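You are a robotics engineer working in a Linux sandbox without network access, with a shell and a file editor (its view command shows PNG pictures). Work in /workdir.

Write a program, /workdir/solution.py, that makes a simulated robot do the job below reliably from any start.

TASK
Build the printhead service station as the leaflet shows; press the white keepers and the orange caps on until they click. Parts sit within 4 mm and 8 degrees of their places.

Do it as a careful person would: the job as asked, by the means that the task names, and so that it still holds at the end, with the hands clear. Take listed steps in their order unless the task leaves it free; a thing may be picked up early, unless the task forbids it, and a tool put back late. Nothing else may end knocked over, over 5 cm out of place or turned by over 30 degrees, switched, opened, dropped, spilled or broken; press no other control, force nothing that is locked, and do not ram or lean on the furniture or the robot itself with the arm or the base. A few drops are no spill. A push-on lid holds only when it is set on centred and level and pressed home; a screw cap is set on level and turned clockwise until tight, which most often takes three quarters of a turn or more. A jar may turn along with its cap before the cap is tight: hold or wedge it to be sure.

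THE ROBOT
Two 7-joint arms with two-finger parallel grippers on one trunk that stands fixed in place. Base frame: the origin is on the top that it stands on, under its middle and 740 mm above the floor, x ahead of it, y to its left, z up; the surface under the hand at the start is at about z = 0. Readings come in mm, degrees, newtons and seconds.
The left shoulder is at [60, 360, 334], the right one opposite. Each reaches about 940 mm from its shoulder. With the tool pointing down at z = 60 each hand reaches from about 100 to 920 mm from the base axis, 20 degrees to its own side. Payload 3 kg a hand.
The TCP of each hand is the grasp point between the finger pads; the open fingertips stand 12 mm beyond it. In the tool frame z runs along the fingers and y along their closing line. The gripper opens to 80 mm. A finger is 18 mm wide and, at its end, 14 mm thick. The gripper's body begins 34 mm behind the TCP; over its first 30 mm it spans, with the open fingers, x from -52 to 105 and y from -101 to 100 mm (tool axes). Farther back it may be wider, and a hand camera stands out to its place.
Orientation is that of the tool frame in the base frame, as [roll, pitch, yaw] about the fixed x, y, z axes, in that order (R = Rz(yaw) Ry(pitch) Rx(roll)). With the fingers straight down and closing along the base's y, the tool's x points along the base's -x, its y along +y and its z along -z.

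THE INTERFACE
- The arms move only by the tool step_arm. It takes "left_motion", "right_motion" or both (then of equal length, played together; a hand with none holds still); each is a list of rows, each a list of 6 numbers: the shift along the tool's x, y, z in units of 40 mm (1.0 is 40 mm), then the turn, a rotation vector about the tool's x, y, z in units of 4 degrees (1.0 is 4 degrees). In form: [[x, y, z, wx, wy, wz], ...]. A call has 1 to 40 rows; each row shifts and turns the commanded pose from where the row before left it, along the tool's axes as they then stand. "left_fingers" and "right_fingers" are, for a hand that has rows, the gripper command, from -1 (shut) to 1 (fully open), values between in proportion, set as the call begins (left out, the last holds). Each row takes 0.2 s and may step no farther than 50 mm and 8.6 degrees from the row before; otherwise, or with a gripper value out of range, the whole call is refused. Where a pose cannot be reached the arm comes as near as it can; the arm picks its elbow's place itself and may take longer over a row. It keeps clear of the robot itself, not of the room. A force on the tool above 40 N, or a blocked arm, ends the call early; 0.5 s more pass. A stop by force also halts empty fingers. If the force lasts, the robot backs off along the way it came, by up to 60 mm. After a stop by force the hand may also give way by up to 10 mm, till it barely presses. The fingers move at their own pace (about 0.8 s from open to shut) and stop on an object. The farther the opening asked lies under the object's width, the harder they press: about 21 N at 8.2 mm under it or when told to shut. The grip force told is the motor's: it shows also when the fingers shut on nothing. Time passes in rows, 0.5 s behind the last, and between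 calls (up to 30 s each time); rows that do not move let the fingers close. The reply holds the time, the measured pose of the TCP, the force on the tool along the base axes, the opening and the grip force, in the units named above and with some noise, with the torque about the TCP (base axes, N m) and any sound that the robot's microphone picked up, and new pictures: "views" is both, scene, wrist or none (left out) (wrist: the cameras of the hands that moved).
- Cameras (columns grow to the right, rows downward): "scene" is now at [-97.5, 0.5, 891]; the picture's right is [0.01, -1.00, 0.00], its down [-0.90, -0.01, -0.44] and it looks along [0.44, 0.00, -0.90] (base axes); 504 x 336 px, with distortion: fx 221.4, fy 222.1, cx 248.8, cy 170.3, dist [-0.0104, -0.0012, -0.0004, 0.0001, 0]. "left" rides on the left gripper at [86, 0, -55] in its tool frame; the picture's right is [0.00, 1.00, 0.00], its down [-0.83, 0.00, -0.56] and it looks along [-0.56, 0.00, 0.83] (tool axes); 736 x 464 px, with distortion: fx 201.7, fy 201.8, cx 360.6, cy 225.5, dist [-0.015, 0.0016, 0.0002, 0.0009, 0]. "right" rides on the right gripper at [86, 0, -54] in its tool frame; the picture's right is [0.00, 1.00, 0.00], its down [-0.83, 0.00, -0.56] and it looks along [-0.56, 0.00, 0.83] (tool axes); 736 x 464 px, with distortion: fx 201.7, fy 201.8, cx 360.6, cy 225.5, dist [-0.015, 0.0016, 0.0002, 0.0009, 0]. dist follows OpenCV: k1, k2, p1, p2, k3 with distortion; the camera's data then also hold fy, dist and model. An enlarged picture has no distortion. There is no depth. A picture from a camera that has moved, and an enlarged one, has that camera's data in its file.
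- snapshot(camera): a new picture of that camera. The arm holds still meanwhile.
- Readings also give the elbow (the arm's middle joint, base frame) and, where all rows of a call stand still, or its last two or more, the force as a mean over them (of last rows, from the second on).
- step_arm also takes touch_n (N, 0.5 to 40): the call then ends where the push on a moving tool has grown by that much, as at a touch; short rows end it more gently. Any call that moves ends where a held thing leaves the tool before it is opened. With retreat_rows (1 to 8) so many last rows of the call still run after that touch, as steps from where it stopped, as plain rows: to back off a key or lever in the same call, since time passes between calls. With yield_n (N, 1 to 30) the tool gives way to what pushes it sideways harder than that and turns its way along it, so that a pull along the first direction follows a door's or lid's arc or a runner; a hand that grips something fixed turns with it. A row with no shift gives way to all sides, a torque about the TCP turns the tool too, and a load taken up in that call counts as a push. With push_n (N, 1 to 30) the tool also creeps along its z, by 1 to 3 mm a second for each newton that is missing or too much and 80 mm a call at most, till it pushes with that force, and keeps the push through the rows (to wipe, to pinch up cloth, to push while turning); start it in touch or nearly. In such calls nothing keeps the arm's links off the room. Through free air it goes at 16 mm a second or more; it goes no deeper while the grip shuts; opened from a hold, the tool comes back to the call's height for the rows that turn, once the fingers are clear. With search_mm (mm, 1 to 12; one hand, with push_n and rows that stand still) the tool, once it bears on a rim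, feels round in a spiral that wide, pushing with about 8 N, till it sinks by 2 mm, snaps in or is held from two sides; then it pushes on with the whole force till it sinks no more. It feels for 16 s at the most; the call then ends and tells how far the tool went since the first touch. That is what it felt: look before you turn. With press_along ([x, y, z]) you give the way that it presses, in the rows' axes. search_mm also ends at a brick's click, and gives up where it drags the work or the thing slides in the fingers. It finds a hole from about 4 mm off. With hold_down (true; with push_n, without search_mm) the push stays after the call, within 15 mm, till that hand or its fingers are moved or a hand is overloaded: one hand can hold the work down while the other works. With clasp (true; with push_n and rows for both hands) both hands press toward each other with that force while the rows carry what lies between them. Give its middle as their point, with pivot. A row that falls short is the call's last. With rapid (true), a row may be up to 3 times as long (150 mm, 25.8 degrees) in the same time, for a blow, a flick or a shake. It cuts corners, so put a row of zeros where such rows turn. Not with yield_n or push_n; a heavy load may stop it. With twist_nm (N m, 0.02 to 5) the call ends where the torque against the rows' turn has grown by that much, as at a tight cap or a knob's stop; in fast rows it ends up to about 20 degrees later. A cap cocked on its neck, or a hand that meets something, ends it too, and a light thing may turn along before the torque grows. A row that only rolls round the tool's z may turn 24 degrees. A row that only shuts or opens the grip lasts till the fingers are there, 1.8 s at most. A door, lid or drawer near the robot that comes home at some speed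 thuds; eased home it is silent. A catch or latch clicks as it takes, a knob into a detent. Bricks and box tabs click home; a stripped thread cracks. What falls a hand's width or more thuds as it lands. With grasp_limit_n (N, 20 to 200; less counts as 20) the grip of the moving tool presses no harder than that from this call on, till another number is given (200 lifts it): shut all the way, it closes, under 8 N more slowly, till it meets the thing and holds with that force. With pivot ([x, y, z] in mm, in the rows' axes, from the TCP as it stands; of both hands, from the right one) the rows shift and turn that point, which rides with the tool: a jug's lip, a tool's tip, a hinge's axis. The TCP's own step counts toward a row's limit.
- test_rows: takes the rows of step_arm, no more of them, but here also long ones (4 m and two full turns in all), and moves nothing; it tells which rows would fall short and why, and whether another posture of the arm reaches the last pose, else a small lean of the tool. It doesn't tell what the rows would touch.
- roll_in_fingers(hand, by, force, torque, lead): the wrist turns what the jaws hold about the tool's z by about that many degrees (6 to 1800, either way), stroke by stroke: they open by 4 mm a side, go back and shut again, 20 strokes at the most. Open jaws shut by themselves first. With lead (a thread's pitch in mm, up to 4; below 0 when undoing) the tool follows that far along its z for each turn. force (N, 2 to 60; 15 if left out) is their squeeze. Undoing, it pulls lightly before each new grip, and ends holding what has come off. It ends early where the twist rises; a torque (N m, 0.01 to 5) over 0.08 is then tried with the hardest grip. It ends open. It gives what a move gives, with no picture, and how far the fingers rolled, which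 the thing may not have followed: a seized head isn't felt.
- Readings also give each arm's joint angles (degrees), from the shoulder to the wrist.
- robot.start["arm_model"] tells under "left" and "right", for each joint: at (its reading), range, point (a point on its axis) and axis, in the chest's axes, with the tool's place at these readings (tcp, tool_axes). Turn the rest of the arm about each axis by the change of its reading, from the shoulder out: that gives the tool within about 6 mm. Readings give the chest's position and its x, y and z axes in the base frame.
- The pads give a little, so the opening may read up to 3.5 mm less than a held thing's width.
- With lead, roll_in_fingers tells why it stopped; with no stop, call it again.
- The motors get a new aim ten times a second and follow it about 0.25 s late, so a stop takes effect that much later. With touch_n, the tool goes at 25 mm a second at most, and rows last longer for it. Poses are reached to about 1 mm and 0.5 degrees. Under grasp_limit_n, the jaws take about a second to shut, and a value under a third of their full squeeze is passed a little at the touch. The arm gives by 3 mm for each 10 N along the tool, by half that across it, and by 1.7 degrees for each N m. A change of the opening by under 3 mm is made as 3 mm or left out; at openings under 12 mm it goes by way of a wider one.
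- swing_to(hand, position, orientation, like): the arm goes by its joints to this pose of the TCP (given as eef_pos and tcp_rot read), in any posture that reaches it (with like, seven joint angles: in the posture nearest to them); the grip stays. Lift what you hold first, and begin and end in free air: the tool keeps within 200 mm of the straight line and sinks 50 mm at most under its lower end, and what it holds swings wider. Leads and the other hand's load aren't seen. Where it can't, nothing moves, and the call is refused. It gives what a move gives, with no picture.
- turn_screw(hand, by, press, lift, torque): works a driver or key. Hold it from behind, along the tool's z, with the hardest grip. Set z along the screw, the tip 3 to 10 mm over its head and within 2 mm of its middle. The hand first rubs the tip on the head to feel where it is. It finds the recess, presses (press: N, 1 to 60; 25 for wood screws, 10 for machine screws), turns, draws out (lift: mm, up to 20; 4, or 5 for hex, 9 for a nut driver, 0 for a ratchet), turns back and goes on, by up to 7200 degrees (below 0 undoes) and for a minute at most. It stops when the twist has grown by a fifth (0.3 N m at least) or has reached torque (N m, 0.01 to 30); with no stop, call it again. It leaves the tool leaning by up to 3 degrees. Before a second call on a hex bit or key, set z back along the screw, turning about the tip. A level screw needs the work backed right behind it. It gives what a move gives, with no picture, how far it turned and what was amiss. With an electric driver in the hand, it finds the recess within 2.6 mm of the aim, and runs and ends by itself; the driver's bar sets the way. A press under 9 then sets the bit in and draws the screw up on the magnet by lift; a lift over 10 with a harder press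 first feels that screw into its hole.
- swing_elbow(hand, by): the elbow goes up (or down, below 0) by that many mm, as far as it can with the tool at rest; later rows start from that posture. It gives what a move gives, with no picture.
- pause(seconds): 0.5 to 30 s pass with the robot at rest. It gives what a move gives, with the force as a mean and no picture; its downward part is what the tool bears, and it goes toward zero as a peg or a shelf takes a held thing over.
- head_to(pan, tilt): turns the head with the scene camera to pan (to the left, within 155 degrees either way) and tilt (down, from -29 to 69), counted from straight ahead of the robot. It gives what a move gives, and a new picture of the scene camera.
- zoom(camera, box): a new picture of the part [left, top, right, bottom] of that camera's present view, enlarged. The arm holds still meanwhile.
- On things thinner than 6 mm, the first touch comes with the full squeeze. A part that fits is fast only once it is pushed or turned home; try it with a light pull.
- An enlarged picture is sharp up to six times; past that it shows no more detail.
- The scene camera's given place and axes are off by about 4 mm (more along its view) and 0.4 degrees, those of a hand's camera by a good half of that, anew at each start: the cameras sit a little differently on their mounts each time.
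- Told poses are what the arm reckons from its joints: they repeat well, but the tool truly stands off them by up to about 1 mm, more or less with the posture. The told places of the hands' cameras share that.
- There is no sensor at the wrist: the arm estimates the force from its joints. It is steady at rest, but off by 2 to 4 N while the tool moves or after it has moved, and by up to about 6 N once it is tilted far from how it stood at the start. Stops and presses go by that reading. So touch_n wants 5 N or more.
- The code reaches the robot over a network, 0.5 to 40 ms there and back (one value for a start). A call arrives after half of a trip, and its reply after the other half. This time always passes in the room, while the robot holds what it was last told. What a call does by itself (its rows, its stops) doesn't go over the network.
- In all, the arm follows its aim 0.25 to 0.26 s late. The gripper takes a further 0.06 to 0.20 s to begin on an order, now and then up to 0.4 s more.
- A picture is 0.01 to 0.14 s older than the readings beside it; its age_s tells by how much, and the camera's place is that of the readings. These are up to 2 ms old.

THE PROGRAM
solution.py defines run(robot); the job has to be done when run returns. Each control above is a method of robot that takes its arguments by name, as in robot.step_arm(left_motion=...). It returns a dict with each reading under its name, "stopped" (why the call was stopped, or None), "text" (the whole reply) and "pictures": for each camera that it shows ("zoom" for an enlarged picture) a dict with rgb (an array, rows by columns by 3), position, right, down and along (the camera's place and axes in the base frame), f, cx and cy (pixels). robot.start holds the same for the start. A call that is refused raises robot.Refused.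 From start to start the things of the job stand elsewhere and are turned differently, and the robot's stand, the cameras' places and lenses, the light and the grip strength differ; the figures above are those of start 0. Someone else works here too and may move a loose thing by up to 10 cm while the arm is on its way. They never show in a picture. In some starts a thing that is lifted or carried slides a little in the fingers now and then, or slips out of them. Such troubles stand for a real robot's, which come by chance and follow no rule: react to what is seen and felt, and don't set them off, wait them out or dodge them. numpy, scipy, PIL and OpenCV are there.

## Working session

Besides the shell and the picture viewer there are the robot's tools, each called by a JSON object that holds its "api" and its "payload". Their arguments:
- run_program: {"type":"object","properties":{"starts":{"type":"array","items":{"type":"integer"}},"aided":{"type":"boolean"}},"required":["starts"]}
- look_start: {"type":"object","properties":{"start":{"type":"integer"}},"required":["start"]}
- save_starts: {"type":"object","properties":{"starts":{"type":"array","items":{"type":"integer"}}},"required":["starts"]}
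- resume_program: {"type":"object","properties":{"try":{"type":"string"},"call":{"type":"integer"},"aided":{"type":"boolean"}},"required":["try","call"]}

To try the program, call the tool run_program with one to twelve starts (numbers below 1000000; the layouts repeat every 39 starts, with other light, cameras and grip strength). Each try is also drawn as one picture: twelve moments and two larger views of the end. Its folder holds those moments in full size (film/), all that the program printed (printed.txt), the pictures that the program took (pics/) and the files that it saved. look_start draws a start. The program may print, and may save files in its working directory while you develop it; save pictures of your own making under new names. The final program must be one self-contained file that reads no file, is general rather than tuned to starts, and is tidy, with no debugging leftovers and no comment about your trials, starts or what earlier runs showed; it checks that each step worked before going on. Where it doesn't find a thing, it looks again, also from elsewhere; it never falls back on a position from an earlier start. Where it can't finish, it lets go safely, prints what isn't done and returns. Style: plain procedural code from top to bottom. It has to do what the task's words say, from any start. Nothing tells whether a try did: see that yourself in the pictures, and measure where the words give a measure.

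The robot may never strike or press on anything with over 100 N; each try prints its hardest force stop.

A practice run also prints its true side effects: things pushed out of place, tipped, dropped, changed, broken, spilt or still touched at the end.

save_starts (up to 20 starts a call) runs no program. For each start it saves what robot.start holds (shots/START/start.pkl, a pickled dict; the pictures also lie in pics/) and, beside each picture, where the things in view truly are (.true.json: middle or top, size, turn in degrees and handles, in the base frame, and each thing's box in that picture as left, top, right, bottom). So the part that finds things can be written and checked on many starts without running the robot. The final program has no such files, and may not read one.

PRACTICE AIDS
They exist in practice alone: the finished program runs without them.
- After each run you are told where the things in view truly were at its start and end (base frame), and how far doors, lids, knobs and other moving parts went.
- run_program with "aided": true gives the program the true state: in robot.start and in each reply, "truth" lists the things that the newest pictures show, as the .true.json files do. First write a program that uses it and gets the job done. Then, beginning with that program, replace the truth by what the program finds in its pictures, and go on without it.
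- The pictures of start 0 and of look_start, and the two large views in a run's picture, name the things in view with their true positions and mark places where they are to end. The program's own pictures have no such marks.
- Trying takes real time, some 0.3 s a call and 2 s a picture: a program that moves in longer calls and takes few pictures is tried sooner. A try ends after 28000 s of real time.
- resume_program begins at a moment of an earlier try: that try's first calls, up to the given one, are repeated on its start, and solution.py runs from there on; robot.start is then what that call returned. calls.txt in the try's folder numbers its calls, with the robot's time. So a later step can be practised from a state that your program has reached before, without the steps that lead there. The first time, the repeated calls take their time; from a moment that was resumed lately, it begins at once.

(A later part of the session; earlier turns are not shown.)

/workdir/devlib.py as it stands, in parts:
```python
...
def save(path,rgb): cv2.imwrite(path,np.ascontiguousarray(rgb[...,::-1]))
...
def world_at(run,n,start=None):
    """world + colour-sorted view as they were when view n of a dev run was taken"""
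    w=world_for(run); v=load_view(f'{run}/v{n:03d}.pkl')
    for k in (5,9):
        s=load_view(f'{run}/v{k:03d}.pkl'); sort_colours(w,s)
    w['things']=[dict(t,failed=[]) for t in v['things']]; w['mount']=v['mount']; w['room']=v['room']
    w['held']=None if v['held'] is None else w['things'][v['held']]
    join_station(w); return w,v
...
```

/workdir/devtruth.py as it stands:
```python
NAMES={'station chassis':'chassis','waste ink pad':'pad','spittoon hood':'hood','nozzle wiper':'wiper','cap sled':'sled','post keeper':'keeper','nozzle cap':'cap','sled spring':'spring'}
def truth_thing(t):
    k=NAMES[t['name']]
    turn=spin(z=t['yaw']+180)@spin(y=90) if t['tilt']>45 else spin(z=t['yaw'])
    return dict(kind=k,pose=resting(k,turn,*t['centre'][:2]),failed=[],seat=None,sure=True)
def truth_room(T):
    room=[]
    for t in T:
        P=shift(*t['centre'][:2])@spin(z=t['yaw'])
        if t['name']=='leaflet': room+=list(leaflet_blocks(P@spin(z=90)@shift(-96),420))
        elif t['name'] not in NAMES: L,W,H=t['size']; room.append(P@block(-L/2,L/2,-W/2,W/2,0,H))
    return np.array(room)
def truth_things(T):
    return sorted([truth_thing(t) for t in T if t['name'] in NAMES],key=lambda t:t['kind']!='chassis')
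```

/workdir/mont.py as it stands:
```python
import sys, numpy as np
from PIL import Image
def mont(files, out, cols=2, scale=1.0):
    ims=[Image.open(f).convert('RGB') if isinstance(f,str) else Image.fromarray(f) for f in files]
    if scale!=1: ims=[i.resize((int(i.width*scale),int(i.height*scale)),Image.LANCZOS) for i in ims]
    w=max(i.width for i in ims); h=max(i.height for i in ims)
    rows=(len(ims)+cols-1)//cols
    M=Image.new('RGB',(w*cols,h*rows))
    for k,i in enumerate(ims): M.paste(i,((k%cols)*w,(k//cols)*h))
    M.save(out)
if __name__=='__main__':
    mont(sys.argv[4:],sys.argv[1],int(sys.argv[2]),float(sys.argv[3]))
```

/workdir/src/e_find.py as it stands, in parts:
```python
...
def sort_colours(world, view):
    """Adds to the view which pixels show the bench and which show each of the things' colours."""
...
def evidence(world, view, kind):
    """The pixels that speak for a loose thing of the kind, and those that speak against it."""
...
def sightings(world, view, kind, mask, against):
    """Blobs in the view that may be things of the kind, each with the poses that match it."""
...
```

```bash
cd /workdir; cat src/e_find.py
```

```text
# ---------------------------------------------------------------- telling things from the bench by colour

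TINTS = np.float32([[1, -0.5, 1 / 3], [-1, -0.5, 1 / 3], [0, 1, 1 / 3]])
BENCH = [(x, y, 0) for x in (130, 440) for y in (-430, 560)]


def disc(radius):
    return cv2.getStructuringElement(cv2.MORPH_ELLIPSE, (2 * round(radius) + 1,) * 2)


def widened(mask, radius):
    return cv2.dilate(mask.astype(np.uint8), disc(radius)) > 0


def patched(mask, per_mm):
    """The mask with narrow gaps closed and small holes filled."""
    closed = cv2.morphologyEx(mask.astype(np.uint8), cv2.MORPH_CLOSE, disc(1.2 * per_mm))
    _, holes, stats, _ = cv2.connectedComponentsWithStats(1 - closed, connectivity=4)
    return (closed > 0) | (stats[:, cv2.CC_STAT_AREA] < 600 * per_mm ** 2)[holes]


def outline(view, solids):
    """The pixels that the convex solids cover."""
    mask = np.zeros(view["rgb"].shape[:2], np.uint8)
    for corners in apply(inverse(view["eye"]), solids):
        ahead, behind = corners[corners[:, 2] > 10], corners[corners[:, 2] <= 10, None]
        if len(ahead):
            cuts = ahead + (behind - ahead) * (ahead[:, 2:] - 10) / (ahead[:, 2:] - behind[..., 2:])
            corners = np.r_[ahead, cuts.reshape(-1, 3)]
            pixels = view["f"] * corners[:, :2] / corners[:, 2:] + view["centre"]
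            cv2.fillConvexPoly(mask, cv2.convexHull(np.rint(8 * pixels).astype(np.int32)), 1, shift=3)
    return mask > 0


def robot_outline(world, view):
    mask = outline(view, apply(np.concatenate([STAND, view["tool"] @ hand_blocks(view["opening"])[:7]]), CUBE))
    directions = unit(np.array([way for way in itertools.product((-1, 0, 1), repeat=3) if any(way)], float))
    for hand, arm in world["arms"].items():
        centres = ball_centres(arm, view["postures"][hand])
        ahead = (apply(inverse(view["eye"]), centres)[:, 2] > arm["radius"]) & ((arm["link"] < 5) | (hand != view["hand"]))
        mask |= outline(view, centres[ahead, None] + (arm["radius"][ahead, None, None] + 8) * directions)
    return widened(mask, 3)


def sort_colours(world, view):
    """Adds to the view which pixels show the bench and which show each of the things' colours."""
    tints = np.log(cv2.GaussianBlur(view["rgb"].astype(np.float32), (0, 0), 1.0) + 10) @ TINTS
    seen, known, per_mm = ~robot_outline(world, view), world["bench tint"], view["f"] / view["eye"][2, 3]
    if view["hand"] not in known:
        known[view["hand"]] = np.median(tints[seen & outline(view, [BENCH])], axis=0)
    bench = known[view["hand"]]
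    alike = seen & (np.linalg.norm((tints - bench)[..., :2], axis=2) < 0.1) & (tints[..., 2] > bench[2] - 0.8)
    for thing in station_of(world):
        alike &= ~outline(view, hull_of(thing["kind"], thing["pose"]))
    if alike.mean() > 0.03:
        bench = np.median(tints[alike], axis=0)
    redness, blueness, brightness = np.moveaxis(tints - bench, 2, 0)
    weight, lit = (sum(part * cv2.blur(np.float32(image), (round(mm * per_mm),) * 2) for mm, part in ((60, 1), (130, 0.05)))
                   for image in (alike, alike * brightness))
    brightness = brightness - lit / (weight + 0.001)
    colours = dict(orange=redness > 0.28, blue=blueness > 0.7, green=(redness < -0.3) & (blueness < 0.45))
    coloured = colours["orange"] | colours["blue"] | colours["green"]
    neutral = (blueness > 0.11) & ~coloured
    colours["grey"] = neutral & ~widened(coloured, 2)
    colours["pale"] = colours["grey"] & (brightness > -0.1)
    colours["any"] = coloured | neutral
    view.update(seen=seen, per_mm=per_mm, neutral=neutral, redness=redness, brightness=brightness,
                colours={colour: patched(mask, per_mm) for colour, mask in colours.items()})
    return view


# ---------------------------------------------------------------- recognising things by their outlines

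PATCH = 96


def station_of(world):
    return [thing for thing in world["things"] if thing["seat"] is not None]


def loose_of(world, kind):
    return [thing for thing in world["things"] if thing["seat"] is None and thing["kind"] == kind]


def place_station(world, pose):
    for thing in station_of(world):
        thing["pose"] = pose @ thing["seat"]


def join_station(world):
    """Makes the kind of thing that the chassis and the parts in it are together."""
    pieces = [(KINDS[thing["kind"]], thing["seat"]) for thing in station_of(world)] or [(KINDS["chassis"], shift())]
    solids = [apply(seat, solid) for kind, seat in pieces for solid in kind["shape"]["solids"]]
    KINDS["station"] = make_kind("any", KINDS["chassis"]["size"], solids, blocks=[seat @ piece for kind, seat in pieces for piece in kind["blocks"]])


def hull_of(kind, pose):
    return apply(pose, KINDS[kind]["shape"]["points"])[None] if KINDS[kind]["round"] else apply(pose @ KINDS[kind]["blocks"], CUBE)


def cover(view, kind, pose):
    """The pixels that such a thing covers, and those of them that must show its colour: a pale thing's sides take on the bench's."""
    hull = hull_of(kind, pose)
    whole = outline(view, hull)
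    return whole, outline(view, np.maximum(hull, [-np.inf, -np.inf, hull[..., 2].max() - 3])) if KINDS[kind]["colour"] == "pale" else whole


def evidence(world, view, kind):
    """The pixels that speak for a loose thing of the kind, and those that speak against it."""
    colour = KINDS[kind]["colour"]
    mask = view["colours"][colour] & view["seen"]
    against = view["seen"] & ~(view["colours"][colour] | view["neutral"])
    leaflet = outline(view, apply(world["room"][:1], CUBE))
    if leaflet.any():
        thick = cv2.morphologyEx(np.uint8(mask & ~leaflet), cv2.MORPH_OPEN, disc(3 * view["per_mm"])) > 0
        mask = mask & (thick | ~widened(leaflet, 6 * view["per_mm"]))
    for thing in station_of(world) if kind != "station" else ():
        own = KINDS[thing["kind"]]["colour"]
        if own == colour or {own, colour} <= {"pale", "grey", "black"}:
            covered = widened(outline(view, hull_of(thing["kind"], thing["pose"])), 2.5 * view["per_mm"])
            if own == "black":
                tips = widened(outline(view, apply(thing["pose"] @ POST_TIPS, CUBE)), 2.5 * view["per_mm"])
                covered = tips | covered & ~view["colours"]["pale"]
            mask = mask & ~covered
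    return mask, against


def cut_out(view, spot, kind, image):
    """A small view of the image round the spot, about twice as wide as a thing of the kind."""
    centre = project(view, spot)
    scale = PATCH / 2.2 * apply(inverse(view["eye"]), spot)[2] / view["f"] / np.linalg.norm(KINDS[kind]["size"])
    small = cv2.warpAffine(cv2.GaussianBlur(np.float32(image), (0, 0), max(0.3 / scale, 0.3)),
                           np.c_[scale * np.eye(2), PATCH / 2 - scale * centre], (PATCH, PATCH))
    return dict(rgb=small, eye=view["eye"], f=view["f"] * scale, centre=(view["centre"] - centre) * scale + PATCH / 2)


def match_outlines(view, blob, against, kind, level):
    """For each way that the kind can rest: how well its outline covers the blob and spares what is against it, and the pose."""
    spot = on_level(view, np.argwhere(blob).mean(axis=0)[::-1], level + KINDS[kind]["size"].min() / 2)
    patch, contra = cut_out(view, spot, kind, blob), cut_out(view, spot, kind, against)["rgb"]
    pro, area = patch["rgb"], blob.sum() * (patch["f"] / view["f"]) ** 2
    matches = []
    for rest in [spin(), spin(z=180)] if kind == "station" else RESTS[kind in ALIKE_BOTH_WAYS_UP:4 if KINDS[kind]["round"] else 6]:
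        best = -np.inf, None
        for heading in [0] if KINDS[kind]["round"] and abs(rest[2, 2]) > 0.9 else np.arange(0, 180, 7.5):
            pose = resting(kind, spin(z=heading) @ rest, *spot[:2], level)
            shown, lit = cover(patch, kind, pose)
            left, top, width, height = cv2.boundingRect(shown.astype(np.uint8))
            gains, losses = (cv2.matchTemplate(weights, np.float32(mask[top:top + height, left:left + width]), cv2.TM_CCORR)
                             for weights, mask in ((pro, shown), (contra, lit)))
            _, gain, _, corner = cv2.minMaxLoc(gains - losses)
            score = gain / max(area, 0.6 * lit.sum())
            if score > best[0]:
                middle = middle_of(dict(kind=kind, pose=pose))
                best = score, shift(*on_level(patch, project(patch, middle) + corner - [left, top], middle[2]) - middle) @ pose
        matches.append(best)
    return matches


def levels_under(world, view, pixel, kind):
    """The heights on which a thing that shows at the pixel may rest: the bench, or parts of the station."""
    if kind == "station" or not world["mishaps"]:
        return [0.0]
    size, levels = KINDS[kind]["size"], set()
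    for piece in [block(-900, 900, -900, 900, -1, 0), *(world["things"][0]["pose"] @ KINDS["station"]["blocks"])]:
        top = apply(piece, [0, 0, 1])[2]
        spot = on_level(view, pixel, top + size.min() / 2) - [0, 0, size.min() / 2]
        if np.linalg.norm(piece[:3, :2]) > 5 and point_gaps(spot, piece[None]) < size.min() / 2:
            levels.add(round(top))
    under = on_level(view, pixel, size.min() / 2) * [1, 1, 0]
    if point_gaps(under, blocks_of(world["things"][0])) < 0.1:
        levels.discard(0)
    return sorted(levels)


def sightings(world, view, kind, mask, against):
    """Blobs in the view that may be things of the kind, each with the poses that match it."""
    count, blobs, stats, centres = cv2.connectedComponentsWithStats(mask.astype(np.uint8))
    size, eye, found = np.sort(KINDS[kind]["size"]), view["eye"][:3, 3], []
    for k in range(1, count):
        spot, ray = on_level(view, centres[k], 8), rays_through(view, centres[k])
        area = stats[k, cv2.CC_STAT_AREA] * (np.linalg.norm(spot - eye) / view["f"]) ** 2 * (ray @ view["eye"][:3, 2]) ** 3
        on_bench = world["bench"][0] < spot[1] < world["bench"][1] and spot[0] > -60 and point_gaps(spot, world["room"][:2]) > 2
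        if not on_bench or not 0.3 * size[0] * size[1] < area < 2.6 * size[1] * size[2]:
            continue
        blob, levels = blobs == k, levels_under(world, view, centres[k], kind)
        rim = widened(blob, 7) & ~widened(blob, 3) & view["seen"]
        if any(levels) or (rim & view["colours"]["any"]).sum() < 0.6 * rim.sum():
            matches = sorted((match for level in levels for match in match_outlines(view, blob, against, kind, level)), key=lambda match: -match[0])
            if matches and matches[0][0] > 0.4:
                cut = (widened(blob, 3) & ~view["seen"]).any() or blob.sum() > blob[2:-2, 2:-2].sum()
                found.append(dict(kind=kind, pose=matches[0][1], score=matches[0][0] - 0.4 * cut, view=view,
                                  poses=[pose for score, pose in matches[:10] if score > matches[0][0] - 0.2]))
    return found


def agreement(view, kind, pose, mask, against):
    """How far the view's colours bear such a thing out (1 at best), with the share of the thing that shows."""
    inside, lit = cover(view, kind, pose)
    shown = lit & view["seen"]
    if shown.sum() < 20:
        return 0.0, 0.0
    spilt = mask & widened(inside, 5 * view["per_mm"]) & ~inside
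    score = (shown.sum() - 0.3 * (shown & ~mask).sum() - 1.2 * (shown & against).sum() - spilt.sum()) / shown.sum()
    if KINDS[kind]["colour"] in ("pale", "grey"):
        dim, bright = np.percentile(view["brightness"][shown], (35, 70))
        score += 0.5 * np.clip((dim - 0.28 if KINDS[kind]["colour"] == "pale" else 0.33 - bright) / 0.3, -1, 0.3)
    return score, (shown.sum() / lit.sum() * in_picture(view, project(view, hull_of(kind, pose)), 0).mean()) ** 3


def hollow_end(view, kind, pose):
    """1 where the view shows that the part's hollow end lies as the pose has it, -1 where it is the other way round, else 0."""
    for height, side in ((KINDS[kind]["size"][2], 1), (0, -1)) if kind in ("cap", "keeper") else ():
        way = view["eye"][:3, 3] - apply(pose, [0, 0, height])
        spots = ([(x, y, height) for x in np.arange(-4, 4.1, 0.5) for y in (-6, 0, 6)] if kind == "cap"
                 else discs((0.7, height), (2, height), (5.3, height)))
        pixels = project(view, apply(pose, spots))
        if (side * pose[:3, 2] @ unit(way) - 0.32) * view["f"] / np.linalg.norm(way) > 0.45 and in_picture(view, pixels, 2).all():
            if kind == "cap":
                return side if np.percentile(sample(view["redness"], pixels[None]), 4) < 0.2 else -side
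            middle, inner, rim = sample(view["brightness"], pixels.reshape(3, -1, 2))
            return -side if np.percentile([middle, inner], 25) < np.median(rim) - 0.3 else side
    return 0


def hand_shape(opening):
    return make_shape(apply(hand_blocks(opening)[:7], CUBE))


def blockers(view, things):
    """What may hide parts of a thing in the view: the hand and those of the things that are near."""
    near_by = [thing for thing in things if in_picture(view, project(view, apply(blocks_of(thing), CUBE)), -200).any()]
    return [(hand_shape(view["opening"]), view["tool"]), *((KINDS[thing["kind"]]["shape"], thing["pose"]) for thing in near_by)]


def same_rest(kind, first, second, mm):
    """Whether two poses of a part are nearly the same, but for turns that leave it looking alike."""
    apart = np.linalg.norm(middle_of(dict(kind=kind, pose=first)) - middle_of(dict(kind=kind, pose=second)))
    along = first[:3, 0] @ second[:3, 0]
    return apart < mm and first[:3, 2] @ second[:3, 2] > 0.96 and (KINDS[kind]["round"] or (along if kind == "station" else abs(along)) > 0.96)


def is_upright(thing):
    return thing["pose"][2, 2] > 0.9


def is_perched(thing):
    """Whether a loose part lies on something other than the bench."""
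    return lowest(blocks_of(thing)) > 2 or np.abs(thing["pose"][2, :3]).max() < 0.998


def slanted(views, proofs, kind, start):
    """The pose near the start, at any slant, whose outlines best cover the kind's colour in all the views."""
    middle = middle_of(dict(kind=kind, pose=start))
    weights = [1.2 * mask - 0.2 * view["seen"] - 0.6 * against for view, (mask, against) in zip(views, proofs)]
    patches = [cut_out(view, middle, kind, image) for view, image in zip(views, weights)]
    best, centred = (-np.inf, start), shift(z=KINDS[kind]["size"][2] / 2)
    for size in np.r_[0, np.geomspace(1, 0.12, 500)]:
        step = size * RANDOM.normal(0, [4, 4, 4, 20, 20, 20]) * (RANDOM.random(6) < 0.5)
        pose = nudged(best[1] @ centred, step) @ inverse(centred)
        gain = sum(patch["rgb"][outline(patch, hull_of(kind, pose))].sum() for patch in patches)
        best = max(best, (gain, pose), key=lambda option: option[0])
    return best[1]


def refined(views, others, kind, start):
    """The pose near the start that fits the views' edges best, and the share of them that was found."""
    perched = is_perched(dict(kind=kind, pose=start))
    spread = np.array([2, 2, 2, 5, 5, 5] if perched else [3, 3, 0.1, 0.03, 0.03, 5], float)
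    if KINDS[kind]["round"] and abs(start[2, 2]) > 0.9:
        spread[5] = 0.03
    pose, share = fit_edges(views, lambda view, pose: visible_edges(view, KINDS[kind]["shape"], pose, others[id(view)]), start, spread)
    if KINDS[kind]["round"] and abs(pose[2, 2]) < 0.99:
        pose = pose @ spin(z=heading_of(pose[2]))
    return (pose if perched else settled(kind, pose)), share


def likelihood(world, views, proofs, kind, pose, known):
    """How well the views' colours bear the pose out, with a little extra for a likely rest and for a known pose."""
    scores, weights = np.transpose([agreement(view, kind, pose, *proof) for view, proof in zip(views, proofs)])
    likely = kind != "cap" and pose[2, 2] > (-0.7 if world["mishaps"] else 0.9)
    wrong_way = sum(hollow_end(view, kind, pose) for view in views) < 0
    return scores @ weights / (weights.sum() + 0.15) - 0.3 * wrong_way + 0.11 * likely + 0.12 * any(same_rest(kind, pose, old, 8) for old in known)


def recognise(world, views, kind, known):
    """The things of the kind that the views show, the likeliest first; poses like the known ones are preferred."""
    proofs, found, size = [evidence(world, view, kind) for view in views], [], KINDS[kind]["size"].max()
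    others = {id(view): blockers(view, station_of(world) if kind != "station" else []) for view in views}
    blobs = [blob for view, proof in zip(views, proofs) for blob in sightings(world, view, kind, *proof)]
    for blob in sorted(blobs, key=lambda blob: -blob["score"]):
        if any(np.linalg.norm(middle_of(blob) - middle_of(thing)) < 0.5 * size for thing in found):
            continue
        starts, options = blob["poses"] + [old for old in known if np.linalg.norm(old[:3, 3] - blob["pose"][:3, 3]) < size], []
        close = blob["view"]["per_mm"] > 2.5
        if close and len(views) > 1 and point_gaps(middle_of(blob) * [1, 1, 0], blocks_of(world["things"][0])) < size / 2:
            starts += [slanted(views, proofs, kind, start) for start in starts]
        for start in starts:
            pose, share = refined(views if close else [blob["view"]], others, kind, start)
            score = likelihood(world, views, proofs, kind, pose, known) + 0.6 * share + 0.6 * close * (share - 0.65)
            options.append(dict(kind=kind, pose=pose, share=share, score=score))
        found.append(max(options, key=lambda thing: thing["score"]))
        note("  seen", kind, middle_of(found[-1]), found[-1]["pose"][2, :3], round(found[-1]["score"], 2), round(found[-1]["share"], 2), "|", [(round(float(o["score"]), 2), round(float(o["share"]), 2)) for o in sorted(options, key=lambda o: -o["score"])[1:6]])
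    return sorted(found, key=lambda thing: -thing["score"])


# ---------------------------------------------------------------- surveying the bench

# Rounds of viewpoints, as (x, distance to the hand's own side, heading, tilt).
VIEWPOINTS = [[(350, 400, 180, 19), (350, 120, 180, 19)],
              [(420, 540, 180, 14), (420, 250, 180, 14), (400, -10, 180, 14)],
              [(300, 230, 90, 20), (300, 230, 270, 20)]]
# How far (mm) round its supposed place a part is looked for: one whose way round is in doubt, and one that has gone astray.
CLOSE_LOOK, WIDE_LOOK = 30, 110
LEAFLET_WIDTH = 420
GRID_X, GRID_Y = np.arange(200, 620, 4), np.arange(-800, 800, 4)
GRID = np.stack(np.broadcast_arrays(GRID_X[:, None], GRID_Y, 0), axis=-1)


def map_bench(views):
    """For a grid over the bench: the cells that some view shows, that some view shows bare, and that some view shows pale."""
    shown, bare, pale = np.zeros((3, len(GRID_X), len(GRID_Y)), bool)
    for view in views:
        pixels = project(view, GRID)
        seen, taken, light = (sample(np.uint8(mask), pixels) > 0 for mask in (view["seen"], view["colours"]["any"], view["colours"]["pale"]))
        seen &= in_picture(view, pixels, 1)
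        shown, bare, pale = shown | seen, bare | seen & ~taken, pale | seen & light
    return shown, bare, pale


def large_patches(world, shown, covered):
    """The cells at the back of the bench that lie under things of some size."""
    at_back = (GRID[..., 0] > 420) & (GRID_Y > world["bench"][0] + 50) & (GRID_Y < world["bench"][1] - 50)
    return cv2.morphologyEx(np.uint8(covered), cv2.MORPH_OPEN, np.ones((11, 15), np.uint8)) & shown & at_back


def find_leaflet(world, shown, bare, pale):
    """Finds the bench's ends and the lower edge of the leaflet."""
    world["bench"] = GRID_Y[bare[GRID_X < 440].mean(axis=0) > 0.3][[0, -1]] + [-20, 20]
    large = large_patches(world, shown, ~bare)
    front = large.argmax(axis=0)
    sheet = large.any(axis=0) & pale[np.minimum(front + 2, len(GRID_X) - 1), np.arange(len(GRID_Y))]
    sheet &= np.abs(GRID_X[front] - np.median(GRID_X[front[sheet]] if sheet.any() else 0)) < 25
    sheet = max(np.split(np.flatnonzero(sheet), np.flatnonzero(np.diff(GRID_Y[sheet]) > 100) + 1), key=len)
    if len(sheet) > 60:
        slope, foot = theilslopes(GRID_X[front[sheet]] - 2, GRID_Y[sheet], method="joint")[:2]
        middle, width = GRID_Y[sheet[[0, -1]]].mean(), LEAFLET_WIDTH + abs(LEAFLET_WIDTH - np.ptp(GRID_Y[sheet])) + 4
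        world["room"] = leaflet_blocks(shift(foot + slope * middle, middle) @ spin(z=-np.degrees(slope)), width)


def find_bystanders(world, shown, bare):
    """Adds to the room whatever else of some size stands at the back."""
    known = np.concatenate([STAND, *(blocks_of(thing) for thing in world["things"])])
    beside_leaflet = np.abs(apply(inverse(world["room"][0]), GRID)[..., 1]) > 1.15
    covered = cv2.morphologyEx(np.uint8(~bare & beside_leaflet & (point_gaps(GRID, known) > 10)), cv2.MORPH_CLOSE, disc(2))
    large = large_patches(world, shown, covered)
    others = [block(GRID_X[top] - 4, GRID_X[top] + 120, GRID_Y[left] - 10, GRID_Y[left + across_it - 1] + 10, 0, 56)
              for left, top, across_it, _, area in cv2.connectedComponentsWithStats(large)[2][1:] if area > 40]
    world["room"] = np.array([*world["room"][:2], *others])


def steps_left(world):
    return [(kind, seat) for kind, seat in STEPS if not any(thing["seat"] is seat for thing in world["things"])]


def take_stock(world, views):
    """Renews where the station and the loose parts are; tells whether all were found."""
    before = world["things"]
    join_station(world)
    stations = recognise(world, views, "station", [thing["pose"] for thing in before[:1]])
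    if not stations or stations[0]["score"] < 1.05:
        return False
    world["things"] = station_of(world) or [dict(kind="chassis", seat=shift())]
    place_station(world, stations[0]["pose"])
    wanted = [kind for kind, _ in steps_left(world)]
    candidates = [found for kind in dict.fromkeys(wanted)
                  for found in recognise(world, views, kind, [old["pose"] for old in before if old["kind"] == kind]) if found["score"] > 0.85 - 0.15 * is_perched(found)]
    for found in candidates:
        dismissed = sum(np.linalg.norm(middle_of(found) - place) < 10 for place in world["dismissed"])
        found["score"] -= 0.3 * is_perched(found) + 0.3 * dismissed
    for found in sorted(candidates, key=lambda found: -found["score"]):
        kind, pose = found["kind"], found["pose"]
        if kind in wanted and all(point_gaps(middle_of(found), blocks_of(thing)) > 3 for thing in world["things"] if thing["seat"] is None):
            plain = is_upright(found) and not is_perched(found) and kind != "cap"
            thing = next((old for old in before if old["kind"] == kind and old["seat"] is None and same_rest(kind, pose, old["pose"], 8)),
                         dict(kind=kind, seat=None, failed=[], doubt=0 if plain else CLOSE_LOOK))
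            world["things"].append(dict(thing, pose=pose, doubt=min(thing["doubt"], CLOSE_LOOK)))
            wanted.remove(kind)
    return not wanted


def survey(world):
    """Looks over the whole bench, from ever more places until everything is found; tells whether it was."""
    views = []
    for viewpoints in VIEWPOINTS:
        for hand in sorted(HANDS, key=lambda hand: is_parked(world, hand)):
            for x, y, heading, tilt in viewpoints if park(world, other_hand(hand)) else ():
                if swing_to_pose(world, hand, shift(x, y * side_of(hand), 400) @ pointing_down(heading, tilt)):
                    open_wide(world, hand)
                    views += [sort_colours(world, enlarge(world, hand, [218, top, 518, top + 189])) for top in (5, 120)]
        if views:
            shown, bare, pale = map_bench(views)
            find_leaflet(world, shown, bare, pale)
            complete = take_stock(world, views)
            find_bystanders(world, shown, bare)
            if complete:
                return True
    return False
```

```bash
cd /workdir; cat devtail.py devlib.py tmp/plan.py tmp/inject.py tmp/t20.py tmp/sm.sh tmp/sub.py tmp/showv.py
```

```text
# ===== development harness =====
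import pickle,time
np.set_printoptions(suppress=True,linewidth=200,precision=2)
_log=open('log.txt','w'); _n=[0]; _t0=time.time(); _W={}
def note(*a): print('   ',*a,file=_log,flush=True)
_call=call
def call(world,method,**k):
    _W['w']=world
    try: r=_call(world,method,**k)
    except world['robot'].Refused as e: print('REFUSED',method,str(e)[:60],k.get('hand'),np.round(k.get('position',[0])),np.round(k.get('like',[0])).astype(int),'from',np.round(world['now'].get(k.get('hand','left')+'_joint angles')).astype(int),file=_log,flush=True); raise
    h=k.get('hand') or k.get('camera') or ('left' if 'left_motion' in k else 'right'); n=world['now']
    extra=[l[:150] for l in r['text'].split('\n') if not l.startswith(('left_','right_','chest','head ','time_s','left joints','right joints','hardest press'))]
    opts={a:b for a,b in k.items() if not a.endswith('motion') and a not in ('hand','position','orientation','like','box','camera')}
    if method!='zoom': print('%5.0f %6.1f'%(time.time()-_t0,n['time_s']),method[:5],h[0],opts or '',n[h+'_eef_pos'],'F',n[h+'_force'],'w',n[h+'_width'],np.round(n[h+'_joint angles']).astype(int) if method=='swing_to' else '',*extra,file=_log,flush=True)
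    if 'truth' in r: _W['truth']=r['truth']
    return r
_enlarge=enlarge
def enlarge(world,hand,box):
    v=_enlarge(world,hand,box); _n[0]+=1
    d={k:x for k,x in v.items() if k not in ('tone','rgb')}; d['png']=cv2.imencode('.png',v['rgb'])[1]; d['truth']=_W.get('truth'); d['time']=world['now']['time_s']
    d['mount']=world['mount']; d['things']=[{k:x for k,x in t.items() if k not in('failed','hold')} for t in world['things']]; d['held']=next((i for i,t in enumerate(world['things']) if t is world['held']),None); d['room']=world['room']
    d['posture']={h:posture_of(world,h) for h in HANDS}
    pickle.dump(d,open('v%03d.pkl'%_n[0],'wb')); note('view',_n[0]); v['truth']=d['truth']
    return v
_run=run
def run(robot):
    _run(robot); note('END')
_survey=survey; _ns=[0]
def survey(world):
    _ns[0]+=1
    if _ns[0]>7: note('TOO MANY SURVEYS'); return False
    return _survey(world)
def in_reach(world, hand, goal):
    t=world["robot"].test_rows(**{hand + "_motion": rows_between(world["aim"][hand], goal, 25)[:40]})["text"]
    if "fall short" in t: note('UNREACHABLE',t[:200])
    return "fall short" not in t
# offline helpers (development only)
import pickle,sys,glob,time,json
sys.path.insert(0,'/workdir')
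for _f in sorted(glob.glob('/workdir/src/*.py')): exec(compile(open(_f).read(),_f,'exec'))
from mont import mont
def note(*a): pass
np.set_printoptions(suppress=True,linewidth=170,precision=2)
exec(open('/workdir/devtruth.py').read())
def load_view(path):
    d=pickle.load(open(path,'rb')); d['rgb']=cv2.imdecode(d.pop('png'),1)
    d['tone']=cv2.GaussianBlur(np.sqrt(d['rgb'].astype(np.float32)+4),(0,0),0.9); return d
def load_survey(run):
    V=[load_view(f'{run}/v{n:03d}.pkl') for n in range(1,9)]
    T=pickle.load(open(f'{run}/truth.pkl','rb')); return V,T
def save(path,rgb): cv2.imwrite(path,np.ascontiguousarray(rgb[...,::-1]))
def tile(ims,cols):
    H=max(i.shape[0] for i in ims);W=max(i.shape[1] for i in ims)
    ims=[np.pad(i,((0,H-i.shape[0]),(0,W-i.shape[1]),(0,0))) for i in ims]
    while len(ims)%cols: ims.append(ims[0]*0)
    return np.vstack([np.hstack(ims[i:i+cols]) for i in range(0,len(ims),cols)])
class _R: pass
def world_for(run):
    s=int(run.split('start')[1]); r=_R(); r.start=pickle.load(open(f'shots/{s%39 if s%39<26 else 0}/start.pkl','rb'))
    w=make_world(r); w['bench tint']={}; return w
def survey_of(run):
    V,T=load_survey(run); w=world_for(run); M=pickle.load(open(run+'/mount.pkl','rb')); w['mount']=M
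    for v in V: v['postures']=v['posture']; v['eye']=v['tool']@M[v['hand']]; sort_colours(w,v)
    return w,V,T
def world_at(run,n,start=None):
    """world + colour-sorted view as they were when view n of a dev run was taken"""
    w=world_for(run); v=load_view(f'{run}/v{n:03d}.pkl')
    for k in (5,9):
        s=load_view(f'{run}/v{k:03d}.pkl'); sort_colours(w,s)
    w['things']=[dict(t,failed=[]) for t in v['things']]; w['mount']=v['mount']; w['room']=v['room']
    w['held']=None if v['held'] is None else w['things'][v['held']]
    join_station(w); return w,v
def draw(v,items,path=None):
    im=v['rgb'].copy()
    for kind,pose,col in items:
        pts,_=visible_edges(v,KINDS[kind]['shape'],pose,[])
        for p in project(v,apply(pose,pts)): cv2.circle(im,(int(round(p[0]*8)),int(round(p[1]*8))),8,col,-1,cv2.LINE_AA,3)
    if path: save(path,im)
    return im

ALL=('pad','hood','spring','wiper','sled','keeper','cap')
PLAN={20:{'station':('keeper','cap'),'moved':('pad','wiper'),'chassis':('hood','sled')},59:{'bench':('pad','spring','sled')},63:{'station':('spring','keeper'),'bench':('cap','wiper')}}

# ===== injected troubles (development only): PLAN maps start number -> set of troubles
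import os
_S=int(os.getcwd().split('start')[-1]) if 'start' in os.getcwd() else -1
_rng=np.random.default_rng(_S+7); _T=PLAN.get(_S,{}); _cnt={}
def _once(tag,kind,n=1):
    _cnt[tag,kind]=_cnt.get((tag,kind),0)+1
    return _cnt[tag,kind]<=n
if 'wiggle' in _T:
    _insert=insert
    def insert(world,thing,hold,goal):
        a=_rng.uniform(0,6.28); r=_rng.uniform(1.5,2.6); OFFSETS[0]=(r*np.cos(a),r*np.sin(a)); note('EXP offset',thing['kind'],np.round(OFFSETS[0],1))
        return _insert(world,thing,hold,goal)
def _drop(world,hand,way):
    note('EXP drop',world['held']['kind'],way)
    w=world['now'][hand+'_width']; aim=world['aim'][hand]
    set_fingers(world,hand,w-1.5) if False else None
    glide(world,hand,shift(*way)@aim,max(np.linalg.norm(way)/4,1),**{hand+'_fingers':float(np.clip((w+5)/40-1,-1,1))})
    set_fingers(world,hand,w+5); call(world,'pause',seconds=0.5); set_fingers(world,hand,0); set_fingers(world,hand,0)
_deliver=deliver
def deliver(world,thing,seat,hold,release):
    k=thing['kind']; hand=hold['hand']
    if k in _T.get('bench',()) and _once('bench',k):
        d=(release['tool'][:3,3]-hold['tool'][:3,3])*[1,1,0]; d=unit(d)*min(np.linalg.norm(d)*0.5,_rng.uniform(60,140))
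        rise(world,hand,_rng.uniform(90,150)); _drop(world,hand,d)
    elif k in _T.get('station',()) and release['turns left']<0 and _once('station',k):
        if swing(world,hand,release['posture']): _drop(world,hand,np.r_[_rng.normal(0,18,2),0])
    return _deliver(world,thing,seat,hold,release)
_take=take
def take(world,thing,hold):
    return _take(world,thing,hold)
_move=move_part
def move_part(world,thing,seat):
    k=thing['kind']; a=_rng.uniform(0,6.28); d=_rng.uniform(30,100)*np.array([np.cos(a),np.sin(a),0])
    if k in _T.get('moved',()) and _once('moved',k):
        m=middle_of(thing); thing['pose']=shift(*(m+d))@spin(z=_rng.uniform(-40,40))@shift(*-m)@thing['pose']; note('EXP moved',k,d)
    if k in _T.get('chassis',()) and _once('chassis',k):
        place_station(world,shift(*d)@world['things'][0]['pose']@spin(z=_rng.uniform(-20,20))); note('EXP moved chassis',d)
    return _move(world,thing,seat)
exec(open('/workdir/devlib.py').read())
import re,collections
out=collections.defaultdict(list)
for run in sys.argv[2:]:
    L=open(run+'/log.txt').read().split('\n'); items=[]; hover=None
    for i,l in enumerate(L):
        if l.startswith('    view') and L[i+1].startswith('    grip') and ' swing ' in L[i-1]: hover=int(l.split()[1])
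        if l.startswith('    view') and L[i+1].startswith('    seated'): items.append((hover,int(l.split()[1])))
    for hover,n in items:
        w,v=world_at(run,n); st=w['things'][0]['pose']
        th=[t for t in w['things'] if t['seat'] is None and any(k==t['kind'] and near(st@s,t['pose'],0.5,1) for k,s in STEPS)][0]; kind=th['kind']; seat=inverse(st)@th['pose']
        for lab,m in (('full',n),('empty',hover)):
            w,v=world_at(run,m); sort_colours(w,v); pose=w['things'][0]['pose']@seat
            oth=station_of(w)+([dict(w['held'],pose=v['tool']@inverse(v['tool'])@w['held']['pose'])] if w['held'] else [])
            oth=blockers(v,oth)
            p,share=fit_shape(v,KINDS[kind]['shape'],pose,[1.5,1.5,0.7,2,2,0.03 if KINDS[kind]['round'] else 2],oth)
            inside,lit=cover(v,kind,p); lit&=v['seen']
            if w['held']: lit&=~widened(outline(v,hull_of(kind,w['held']['pose'])),8)
            col=KINDS[kind]['colour']; col='pale' if col=='grey' else col
            out[kind,lab].append((share,(lit&v['colours'][col]).sum()/max(lit.sum(),1),lit.sum()/max(inside.sum(),1)))
pickle.dump(dict(out),open(sys.argv[1],'wb'))
#!/bin/bash
for d in "$@"; do echo "== $d: $(grep -c snap $d/log.txt) snaps"; grep "PLAN\|SLIDE\|SURVEY\|INSPECT\|REFUSED\|FELL\|PUT BACK\|UNREACH\|DRAG\|EXP\|passed its" $d/log.txt | sed "s/.*passed its.*/STOP/; s/REFUSED.*/REF/; s/UNREACH.*/UNR/; s/    //; s/[(),']//g; s/PLAN //; s/INSPECT /I/; s/left/L/; s/right/R/" | cut -c1-30 | head -${N:-90} | tr '\n' ';'; echo; done
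def sub(f,*pairs):
    s=open('/workdir/src/'+f).read()
    for a,b in zip(pairs[::2],pairs[1::2]):
        assert s.count(a)==1,(f,a,s.count(a)); s=s.replace(a,b)
    open('/workdir/src/'+f,'w').write(s)
import pickle,sys,cv2,numpy as np
# showv.py out cols scale run n...
out,cols,scale,run=sys.argv[1],int(sys.argv[2]),float(sys.argv[3]),sys.argv[4]
ims=[]
for n in sys.argv[5:]:
    d=pickle.load(open(f'{run}/v{int(n):03d}.pkl','rb')); im=cv2.imdecode(d['png'],1)[...,::-1].copy()
    im=cv2.resize(im,None,fx=scale,fy=scale,interpolation=cv2.INTER_AREA); cv2.putText(im,n,(4,16),0,0.6,(0,0,255),2); ims.append(im)
H=max(i.shape[0] for i in ims);W=max(i.shape[1] for i in ims)
ims=[np.pad(i,((0,H-i.shape[0]),(0,W-i.shape[1]),(0,0))) for i in ims]
while len(ims)%cols: ims.append(ims[0]*0)
cv2.imwrite(out,np.vstack([np.hstack(ims[i:i+cols]) for i in range(0,len(ims),cols)]))
```

```bash
cd /workdir; N=40 tmp/sm.sh runs/035_start16 runs/035_start23 runs/035_start18 2>&1 | cut -c1-220 | head -130
```

```text
== runs/035_start16: 6 snaps
SURVEY;pad R -1 52;hood R -1 49;Ihood 110;Ihood 30;hood R -1 49;Ihood 110;Ihood 30;hood L -1 65;FELL;Ihood 110;Ihood 30;hood L -1 49;spring L -1 12;spring R -1 12;wiper R -1 24;wiper R -1 12;sled L -1 36;keeper L -1 14;k
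== runs/035_start23: 6 snaps
SURVEY;pad L -1 36;hood L -1 49;spring L -1 12;spring L -1 12;wiper L 0 24;wiper L -1 24;wiper L -1 12;sled L -1 36;keeper L -1 14;Ikeeper 110;keeper L -1 14;Ikeeper 30;keeper L -1 14;FELL;Ikeeper 110;Ikeeper 30;keeper L
== runs/035_start18: 6 snaps
SURVEY;pad L -1 36;hood L -1 49;spring R -1 12;spring R -1 12;wiper R -1 12;FELL;Iwiper 110;wiper R -1 12;Iwiper 30;wiper R 1 31;Iwiper 110;Iwiper 30;wiper L 1 31;Iwiper 110;Iwiper 30;wiper L 1 31;wiper L 0 24;wiper R -1
```

```bash
cd /workdir; cat tmp/lg.sh; awk '/PLAN hood/{c++} c>=1' runs/035_start16/log.txt | grep -v "seen\|view" | cut -c1-170 | head -75
```

```text
#!/bin/bash
# lg.sh run from count : compact log
grep -v "  seen \|step_ . {'[a-z]*_fingers\|view " runs/$1/log.txt | sed -e 's/stopped in row \([0-9]*\) ([a-z]* hand): the force on the tool changed.*/TOUCH \1/' -e 's/^ *[0-9]* *\([0-9.]*\) \(s[a-z_]*\)/\1 \2/' -e 's/, / /g' -e 's/  */ /g' | cut -c1-${W:-170} | tail -n +$2 | head -n $3
    PLAN hood ('right', -1, 49)
  220   85.9 swing r  [265.2, 251.9, 121.6] F [-0.7, -0.7, 0.6] w 56.5 [ 44  33  27 112 -22  31 -49]
  222   87.4 swing r  [245.7, 349.0, 97.0] F [-1.0, 1.3, 1.6] w 56.5 [ 33  60  47  90 -14  36 -71]
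  223   88.5 step_ r {'right_fingers': 0.4750000000000001} [245.2, 349.1, 97.0] F [-1.3, 1.5, 1.5] w 59.4 
    INSPECT hood 110
  232   93.1 swing r  [352.1, 340.4, 189.6] F [-1.2, 2.0, -0.1] w 59.4 [ 45  45  24  82  14  48 -15]
  235   95.7 swing r  [319.3, 314.2, 107.0] F [-0.5, 1.8, 2.0] w 59.4 [59 48  5 83 38 55 68]
  236   97.2 step_ r {'right_fingers': 1.0} [319.3, 314.2, 107.1] F [-0.6, 2.1, 2.3] w 80.0 
    INSPECT hood 30
  244  101.4 swing r  [320.8, 314.4, 107.1] F [-1.1, 2.0, 1.4] w 80.0 [59 48  5 83 38 55 68]
    PLAN hood ('right', -1, 49)
  252  105.7 swing r  [351.9, 340.8, 188.9] F [-0.7, 0.1, 0.5] w 80.0 [ 45  45  23  82  14  48 -15]
  253  107.7 swing r  [242.0, 352.0, 97.7] F [-0.8, 1.1, 0.5] w 80.0 [ 31  63  50  89 -19  37 -68]
  255  109.2 step_ r {'right_fingers': 0.4750000000000001} [241.9, 351.9, 97.5] F [-0.8, 1.3, 0.6] w 59.0 
    INSPECT hood 110
  265  114.0 swing r  [351.6, 340.1, 189.5] F [-0.7, 2.3, -1.1] w 59.0 [ 45  45  24  82  14  48 -15]
  268  116.7 swing r  [320.1, 315.0, 107.3] F [-1.5, 1.1, 2.9] w 59.0 [59 48  4 83 38 55 68]
  269  118.4 step_ r {'right_fingers': 1.0} [320.4, 314.9, 107.0] F [-2.1, 2.4, 2.7] w 80.0 
    INSPECT hood 30
  278  122.1 swing r  [320.4, 314.9, 107.0] F [-2.0, 2.4, 2.7] w 80.0 [59 48  4 83 38 55 68]
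    PLAN hood ('left', -1, 65)
  285  126.1 swing r  [353.6, 120.3, 269.8] F [0.5, 1.4, 0.3] w 80.0 [ 31   7  27 121   1  52  36]
  288  129.0 swing r  [430.4, -519.2, 330.2] F [0.9, -1.3, 0.1] w 80.0 [-19 -25  -4 145  -2  60  -2]
  290  131.9 swing l  [384.0, 495.5, 165.4] F [2.3, 0.1, 0.7] w 80.0 [  9  -1 -40 146  18  64 -73]
  292  134.3 swing l  [342.3, 549.0, 136.2] F [1.3, -0.6, -0.2] w 80.0 [  47   19  -85  147   35   66 -142]
  294  136.4 swing l  [235.0, 414.3, 96.7] F [1.8, 1.0, 0.4] w 80.0 [  86   46  -95  170   60   77 -202]
  295  137.7 step_ l {'left_fingers': 0.875} [235.0, 414.3, 96.6] F [1.9, 1.0, 0.4] w 75.0 
  302  140.9 step_ l  [225.5, 402.7, 71.9] F [0.7, -0.4, 0.4] w 75.0 
  304  143.4 step_ l {'touch_n': 7} [209.5, 383.4, 32.1] F [1.6, 0.8, 1.4] w 75.0 
  305  144.7 step_ l {'left_fingers': -1.0} [209.5, 383.3, 32.2] F [1.6, 0.7, 1.4] w 64.7 
    took [-0.56  0.28  0.25  0.03 -0.13  0.2 ] 65.0 64.7
  308  146.5 step_ l  [235.3, 415.2, 97.2] F [0.3, -0.5, -1.7] w 64.7 
  313  149.3 swing l  [300.2, 474.4, 110.8] F [1.3, -0.4, -0.7] w 15.3 [  68   30  -94  159   48   67 -167] stopped (left hand): the held thing left the tool; the command
    FELL
  313  150.0 step_ l  [299.6, 473.6, 119.3] F [1.1, 0.1, -0.9] w 0.0 
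    INSPECT hood 110
  321  155.2 swing l  [320.7, 508.4, 134.4] F [0.2, -0.5, -0.2] w 0.0 [  86   66  -96  167   78   67 -200]
  322  157.1 step_ l {'left_fingers': 1.0} [320.6, 508.5, 134.7] F [0.6, 0.2, 0.3] w 80.0 
    INSPECT hood 30
  336  164.8 swing l  [437.5, 554.2, 156.9] F [-0.2, 0.2, -1.5] w 80.0 [  73   44  -93  155   97   47 -159]
  338  166.9 swing l  [467.1, 568.1, 165.3] F [-0.1, 2.0, -0.9] w 80.0 [ 37   6 -74 149  91  47 -96]
  340  169.6 swing l  [416.6, 475.6, 118.4] F [0.3, 1.6, -0.2] w 80.0 [  3  -2 -24 160  99  28 -13]
  342  172.3 swing l  [327.5, 467.0, 114.8] F [2.4, 1.8, 0.0] w 80.0 [-32 -11  26 172 106   7  70]
    PLAN hood ('left', -1, 49)
  355  178.6 swing l  [363.5, 426.2, 109.0] F [0.8, 1.3, 2.1] w 80.0 [-19  -8   7 169  44  25  29]
  357  180.8 swing l  [298.2, 462.4, 96.5] F [1.2, -0.4, 0.2] w 80.0 [ -7  -6 -12 166 -18  42 -12]
  358  182.3 step_ l {'left_fingers': 0.4750000000000001} [298.3, 462.4, 96.5] F [1.4, -0.4, 0.2] w 59.0 
  364  184.2 step_ l  [288.1, 463.3, 72.2] F [1.0, -0.6, 1.5] w 59.0 
  366  186.6 step_ l {'touch_n': 7} [270.0, 466.1, 31.7] F [0.5, 0.4, 1.5] w 59.0 
  368  188.4 step_ l {'left_fingers': -1.0} [269.8, 466.0, 31.5] F [0.3, 0.4, 1.7] w 48.5 
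    took [-0.45  0.02 -0.12 -0.   -0.   -0.13] 49.0 48.5
  371  189.9 step_ l  [299.1, 461.8, 96.6] F [-0.4, -0.2, -1.2] w 48.5 
  374  192.0 swing l  [336.0, 166.6, 163.9] F [2.9, 0.6, -0.2] w 48.5 [ 38 -11  -8 157  13  49  20]
  377  193.5 swing l  [274.1, 113.7, 102.3] F [2.8, 0.2, 1.6] w 48.5 [ 59   1 -16 157  24  43  22]
    grip [ 0.3  -0.03 -0.09  0.08 -0.14 -0.1 ] 0.8
    grip [ 0.31 -0.03 -0.09  0.08 -0.14 -0.1 ] 0.8
    station [-0.28 -0.13  0.02  0.    0.   -0.22] 0.74
  382  195.3 step_ l  [274.1, 114.3, 72.6] F [1.6, -0.8, 0.1] w 48.5 
    grip [ 0.06 -0.04  0.06  0.03  0.11  0.01] 0.8
    grip [ 0.06 -0.04  0.06  0.03  0.11  0.01] 0.8
    station [-0.03  0.08  0.02 -0.    0.    0.  ] 0.75
  387  196.6 step_ l  [274.2, 114.3, 72.3] F [1.5, -0.8, -0.1] w 48.5 
  393  200.5 step_ l {'touch_n': 7} [274.9, 113.9, 37.7] F [0.7, 0.2, 1.3] w 48.5  stopped in row 17 (left hand): the force on the tool changed by as much as was asked; t
    down [ 0.73 -0.26  0.58  0.03  0.06  0.31]
  396  201.8 step_ l {'left_fingers': 0.32499999999999996} [274.9, 113.9, 37.6] F [0.8, -0.1, 0.5] w 52.5 
  398  203.3 step_ l  [275.3, 114.2, 102.8] F [-0.2, -0.2, -0.5] w 52.5 
    seated [ 0.77 -0.25  0.41 -0.1   0.07 -0.05] 0.81
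    PLAN spring ('left', -1, 12)
  418  212.7 swing l  [379.0, -24.6, 136.6] F [0.4, 2.0, 0.3] w 52.5 [ 55  11  -4 137   2  32  49]
  420  213.6 swing l  [379.1, -25.0, 86.8] F [0.1, 0.6, 2.0] w 52.5 [ 54  18  -4 137   3  25  48]
  421  215.1 step_ l {'left_fingers': -0.44999999999999996} [379.1, -25.0, 86.7] F [0.1, 0.5, 1.9] w 21.4 
  425  216.9 step_ l  [379.4, -23.2, 61.8] F [0.4, 0.2, 0.0] w 21.4 
  427  219.1 step_ l {'touch_n': 7} [378.9, -23.6, 21.7] F [-0.2, 1.1, 1.1] w 21.4 
  429  220.8 step_ l {'left_fingers': -1.0} [379.0, -23.7, 21.8] F [-0.1, 0.9, 1.1] w 11.8 
    took [ 0.18 -0.1  -0.2   0.    0.2  -0.1 ] 12.0 11.8
```

```bash
cd /workdir; awk '/PLAN hood/{c++} c>=1' runs/035_start16/log.txt | grep  "seen\|view\|PLAN\|INSP" | cut -c1-200 | head -24
```

```text
    PLAN hood ('right', -1, 49)
    view 17
    INSPECT hood 110
    view 18
      seen hood [207.62 379.62  17.  ] [0. 0. 1.] 1.52 0.76 | [(1.31, 0.61), (1.08, 0.58), (0.95, 0.5)]
    INSPECT hood 30
    view 19
      seen hood [207.88 379.88  17.  ] [ 0. -0.  1.] 1.81 0.83 | [(1.81, 0.83), (1.33, 0.62), (0.92, 0.48), (0.77, 0.43)]
    PLAN hood ('right', -1, 49)
    view 20
    INSPECT hood 110
    view 21
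      seen hood [207.56 379.79  17.  ] [0. 0. 1.] 1.51 0.76 | [(1.31, 0.62), (1.04, 0.5), (0.95, 0.52)]
    INSPECT hood 30
    view 22
      seen hood [207.82 379.84  17.  ] [0. 0. 1.] 1.82 0.84 | [(1.82, 0.84), (1.31, 0.61), (0.92, 0.48), (0.87, 0.45)]
    PLAN hood ('left', -1, 65)
    view 23
      seen hood [208.07 380.54  17.  ] [0. 0. 1.] 1.81 0.84 | [(1.81, 0.84), (1.59, 0.84), (0.69, 0.25), (0.56, 0.19), (0.03, 0.16)]
    INSPECT hood 110
    view 24
      seen hood [267.16 467.31  17.  ] [-0.  0.  1.] 1.46 0.75 | [(1.29, 0.65), (1.19, 0.53), (1.16, 0.46), (1.0, 0.46), (0.95, 0.41)]
    INSPECT hood 30
    view 25
```

```bash
cd /workdir; python3 tmp/showv.py tmp/a.png 2 0.7 runs/035_start16 17 18 20 23; cat > tmp/t.py <<'E'
exec(open('/workdir/devlib.py').read())
w,v=world_at('runs/035_start16',17); sort_colours(w,v)
mask,ag=evidence(w,v,'hood')
im=v['rgb'].copy(); im2=im.copy(); im2[mask]=(255,0,0); im2[~v['seen']]//=3
save('tmp/b.png',np.hstack([im,im2]))
count, blobs, stats, centres = cv2.connectedComponentsWithStats(mask.astype(np.uint8))
print(stats)
print(sightings(w,v,'hood',mask,ag))
E
python3 tmp/t.py
```

```text
[[     0      0    736    461 154432]
 [    14     29     11     10     21]
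 [    42     43     15     10     90]
 [     0     50    518    411 184753]]
[]
```

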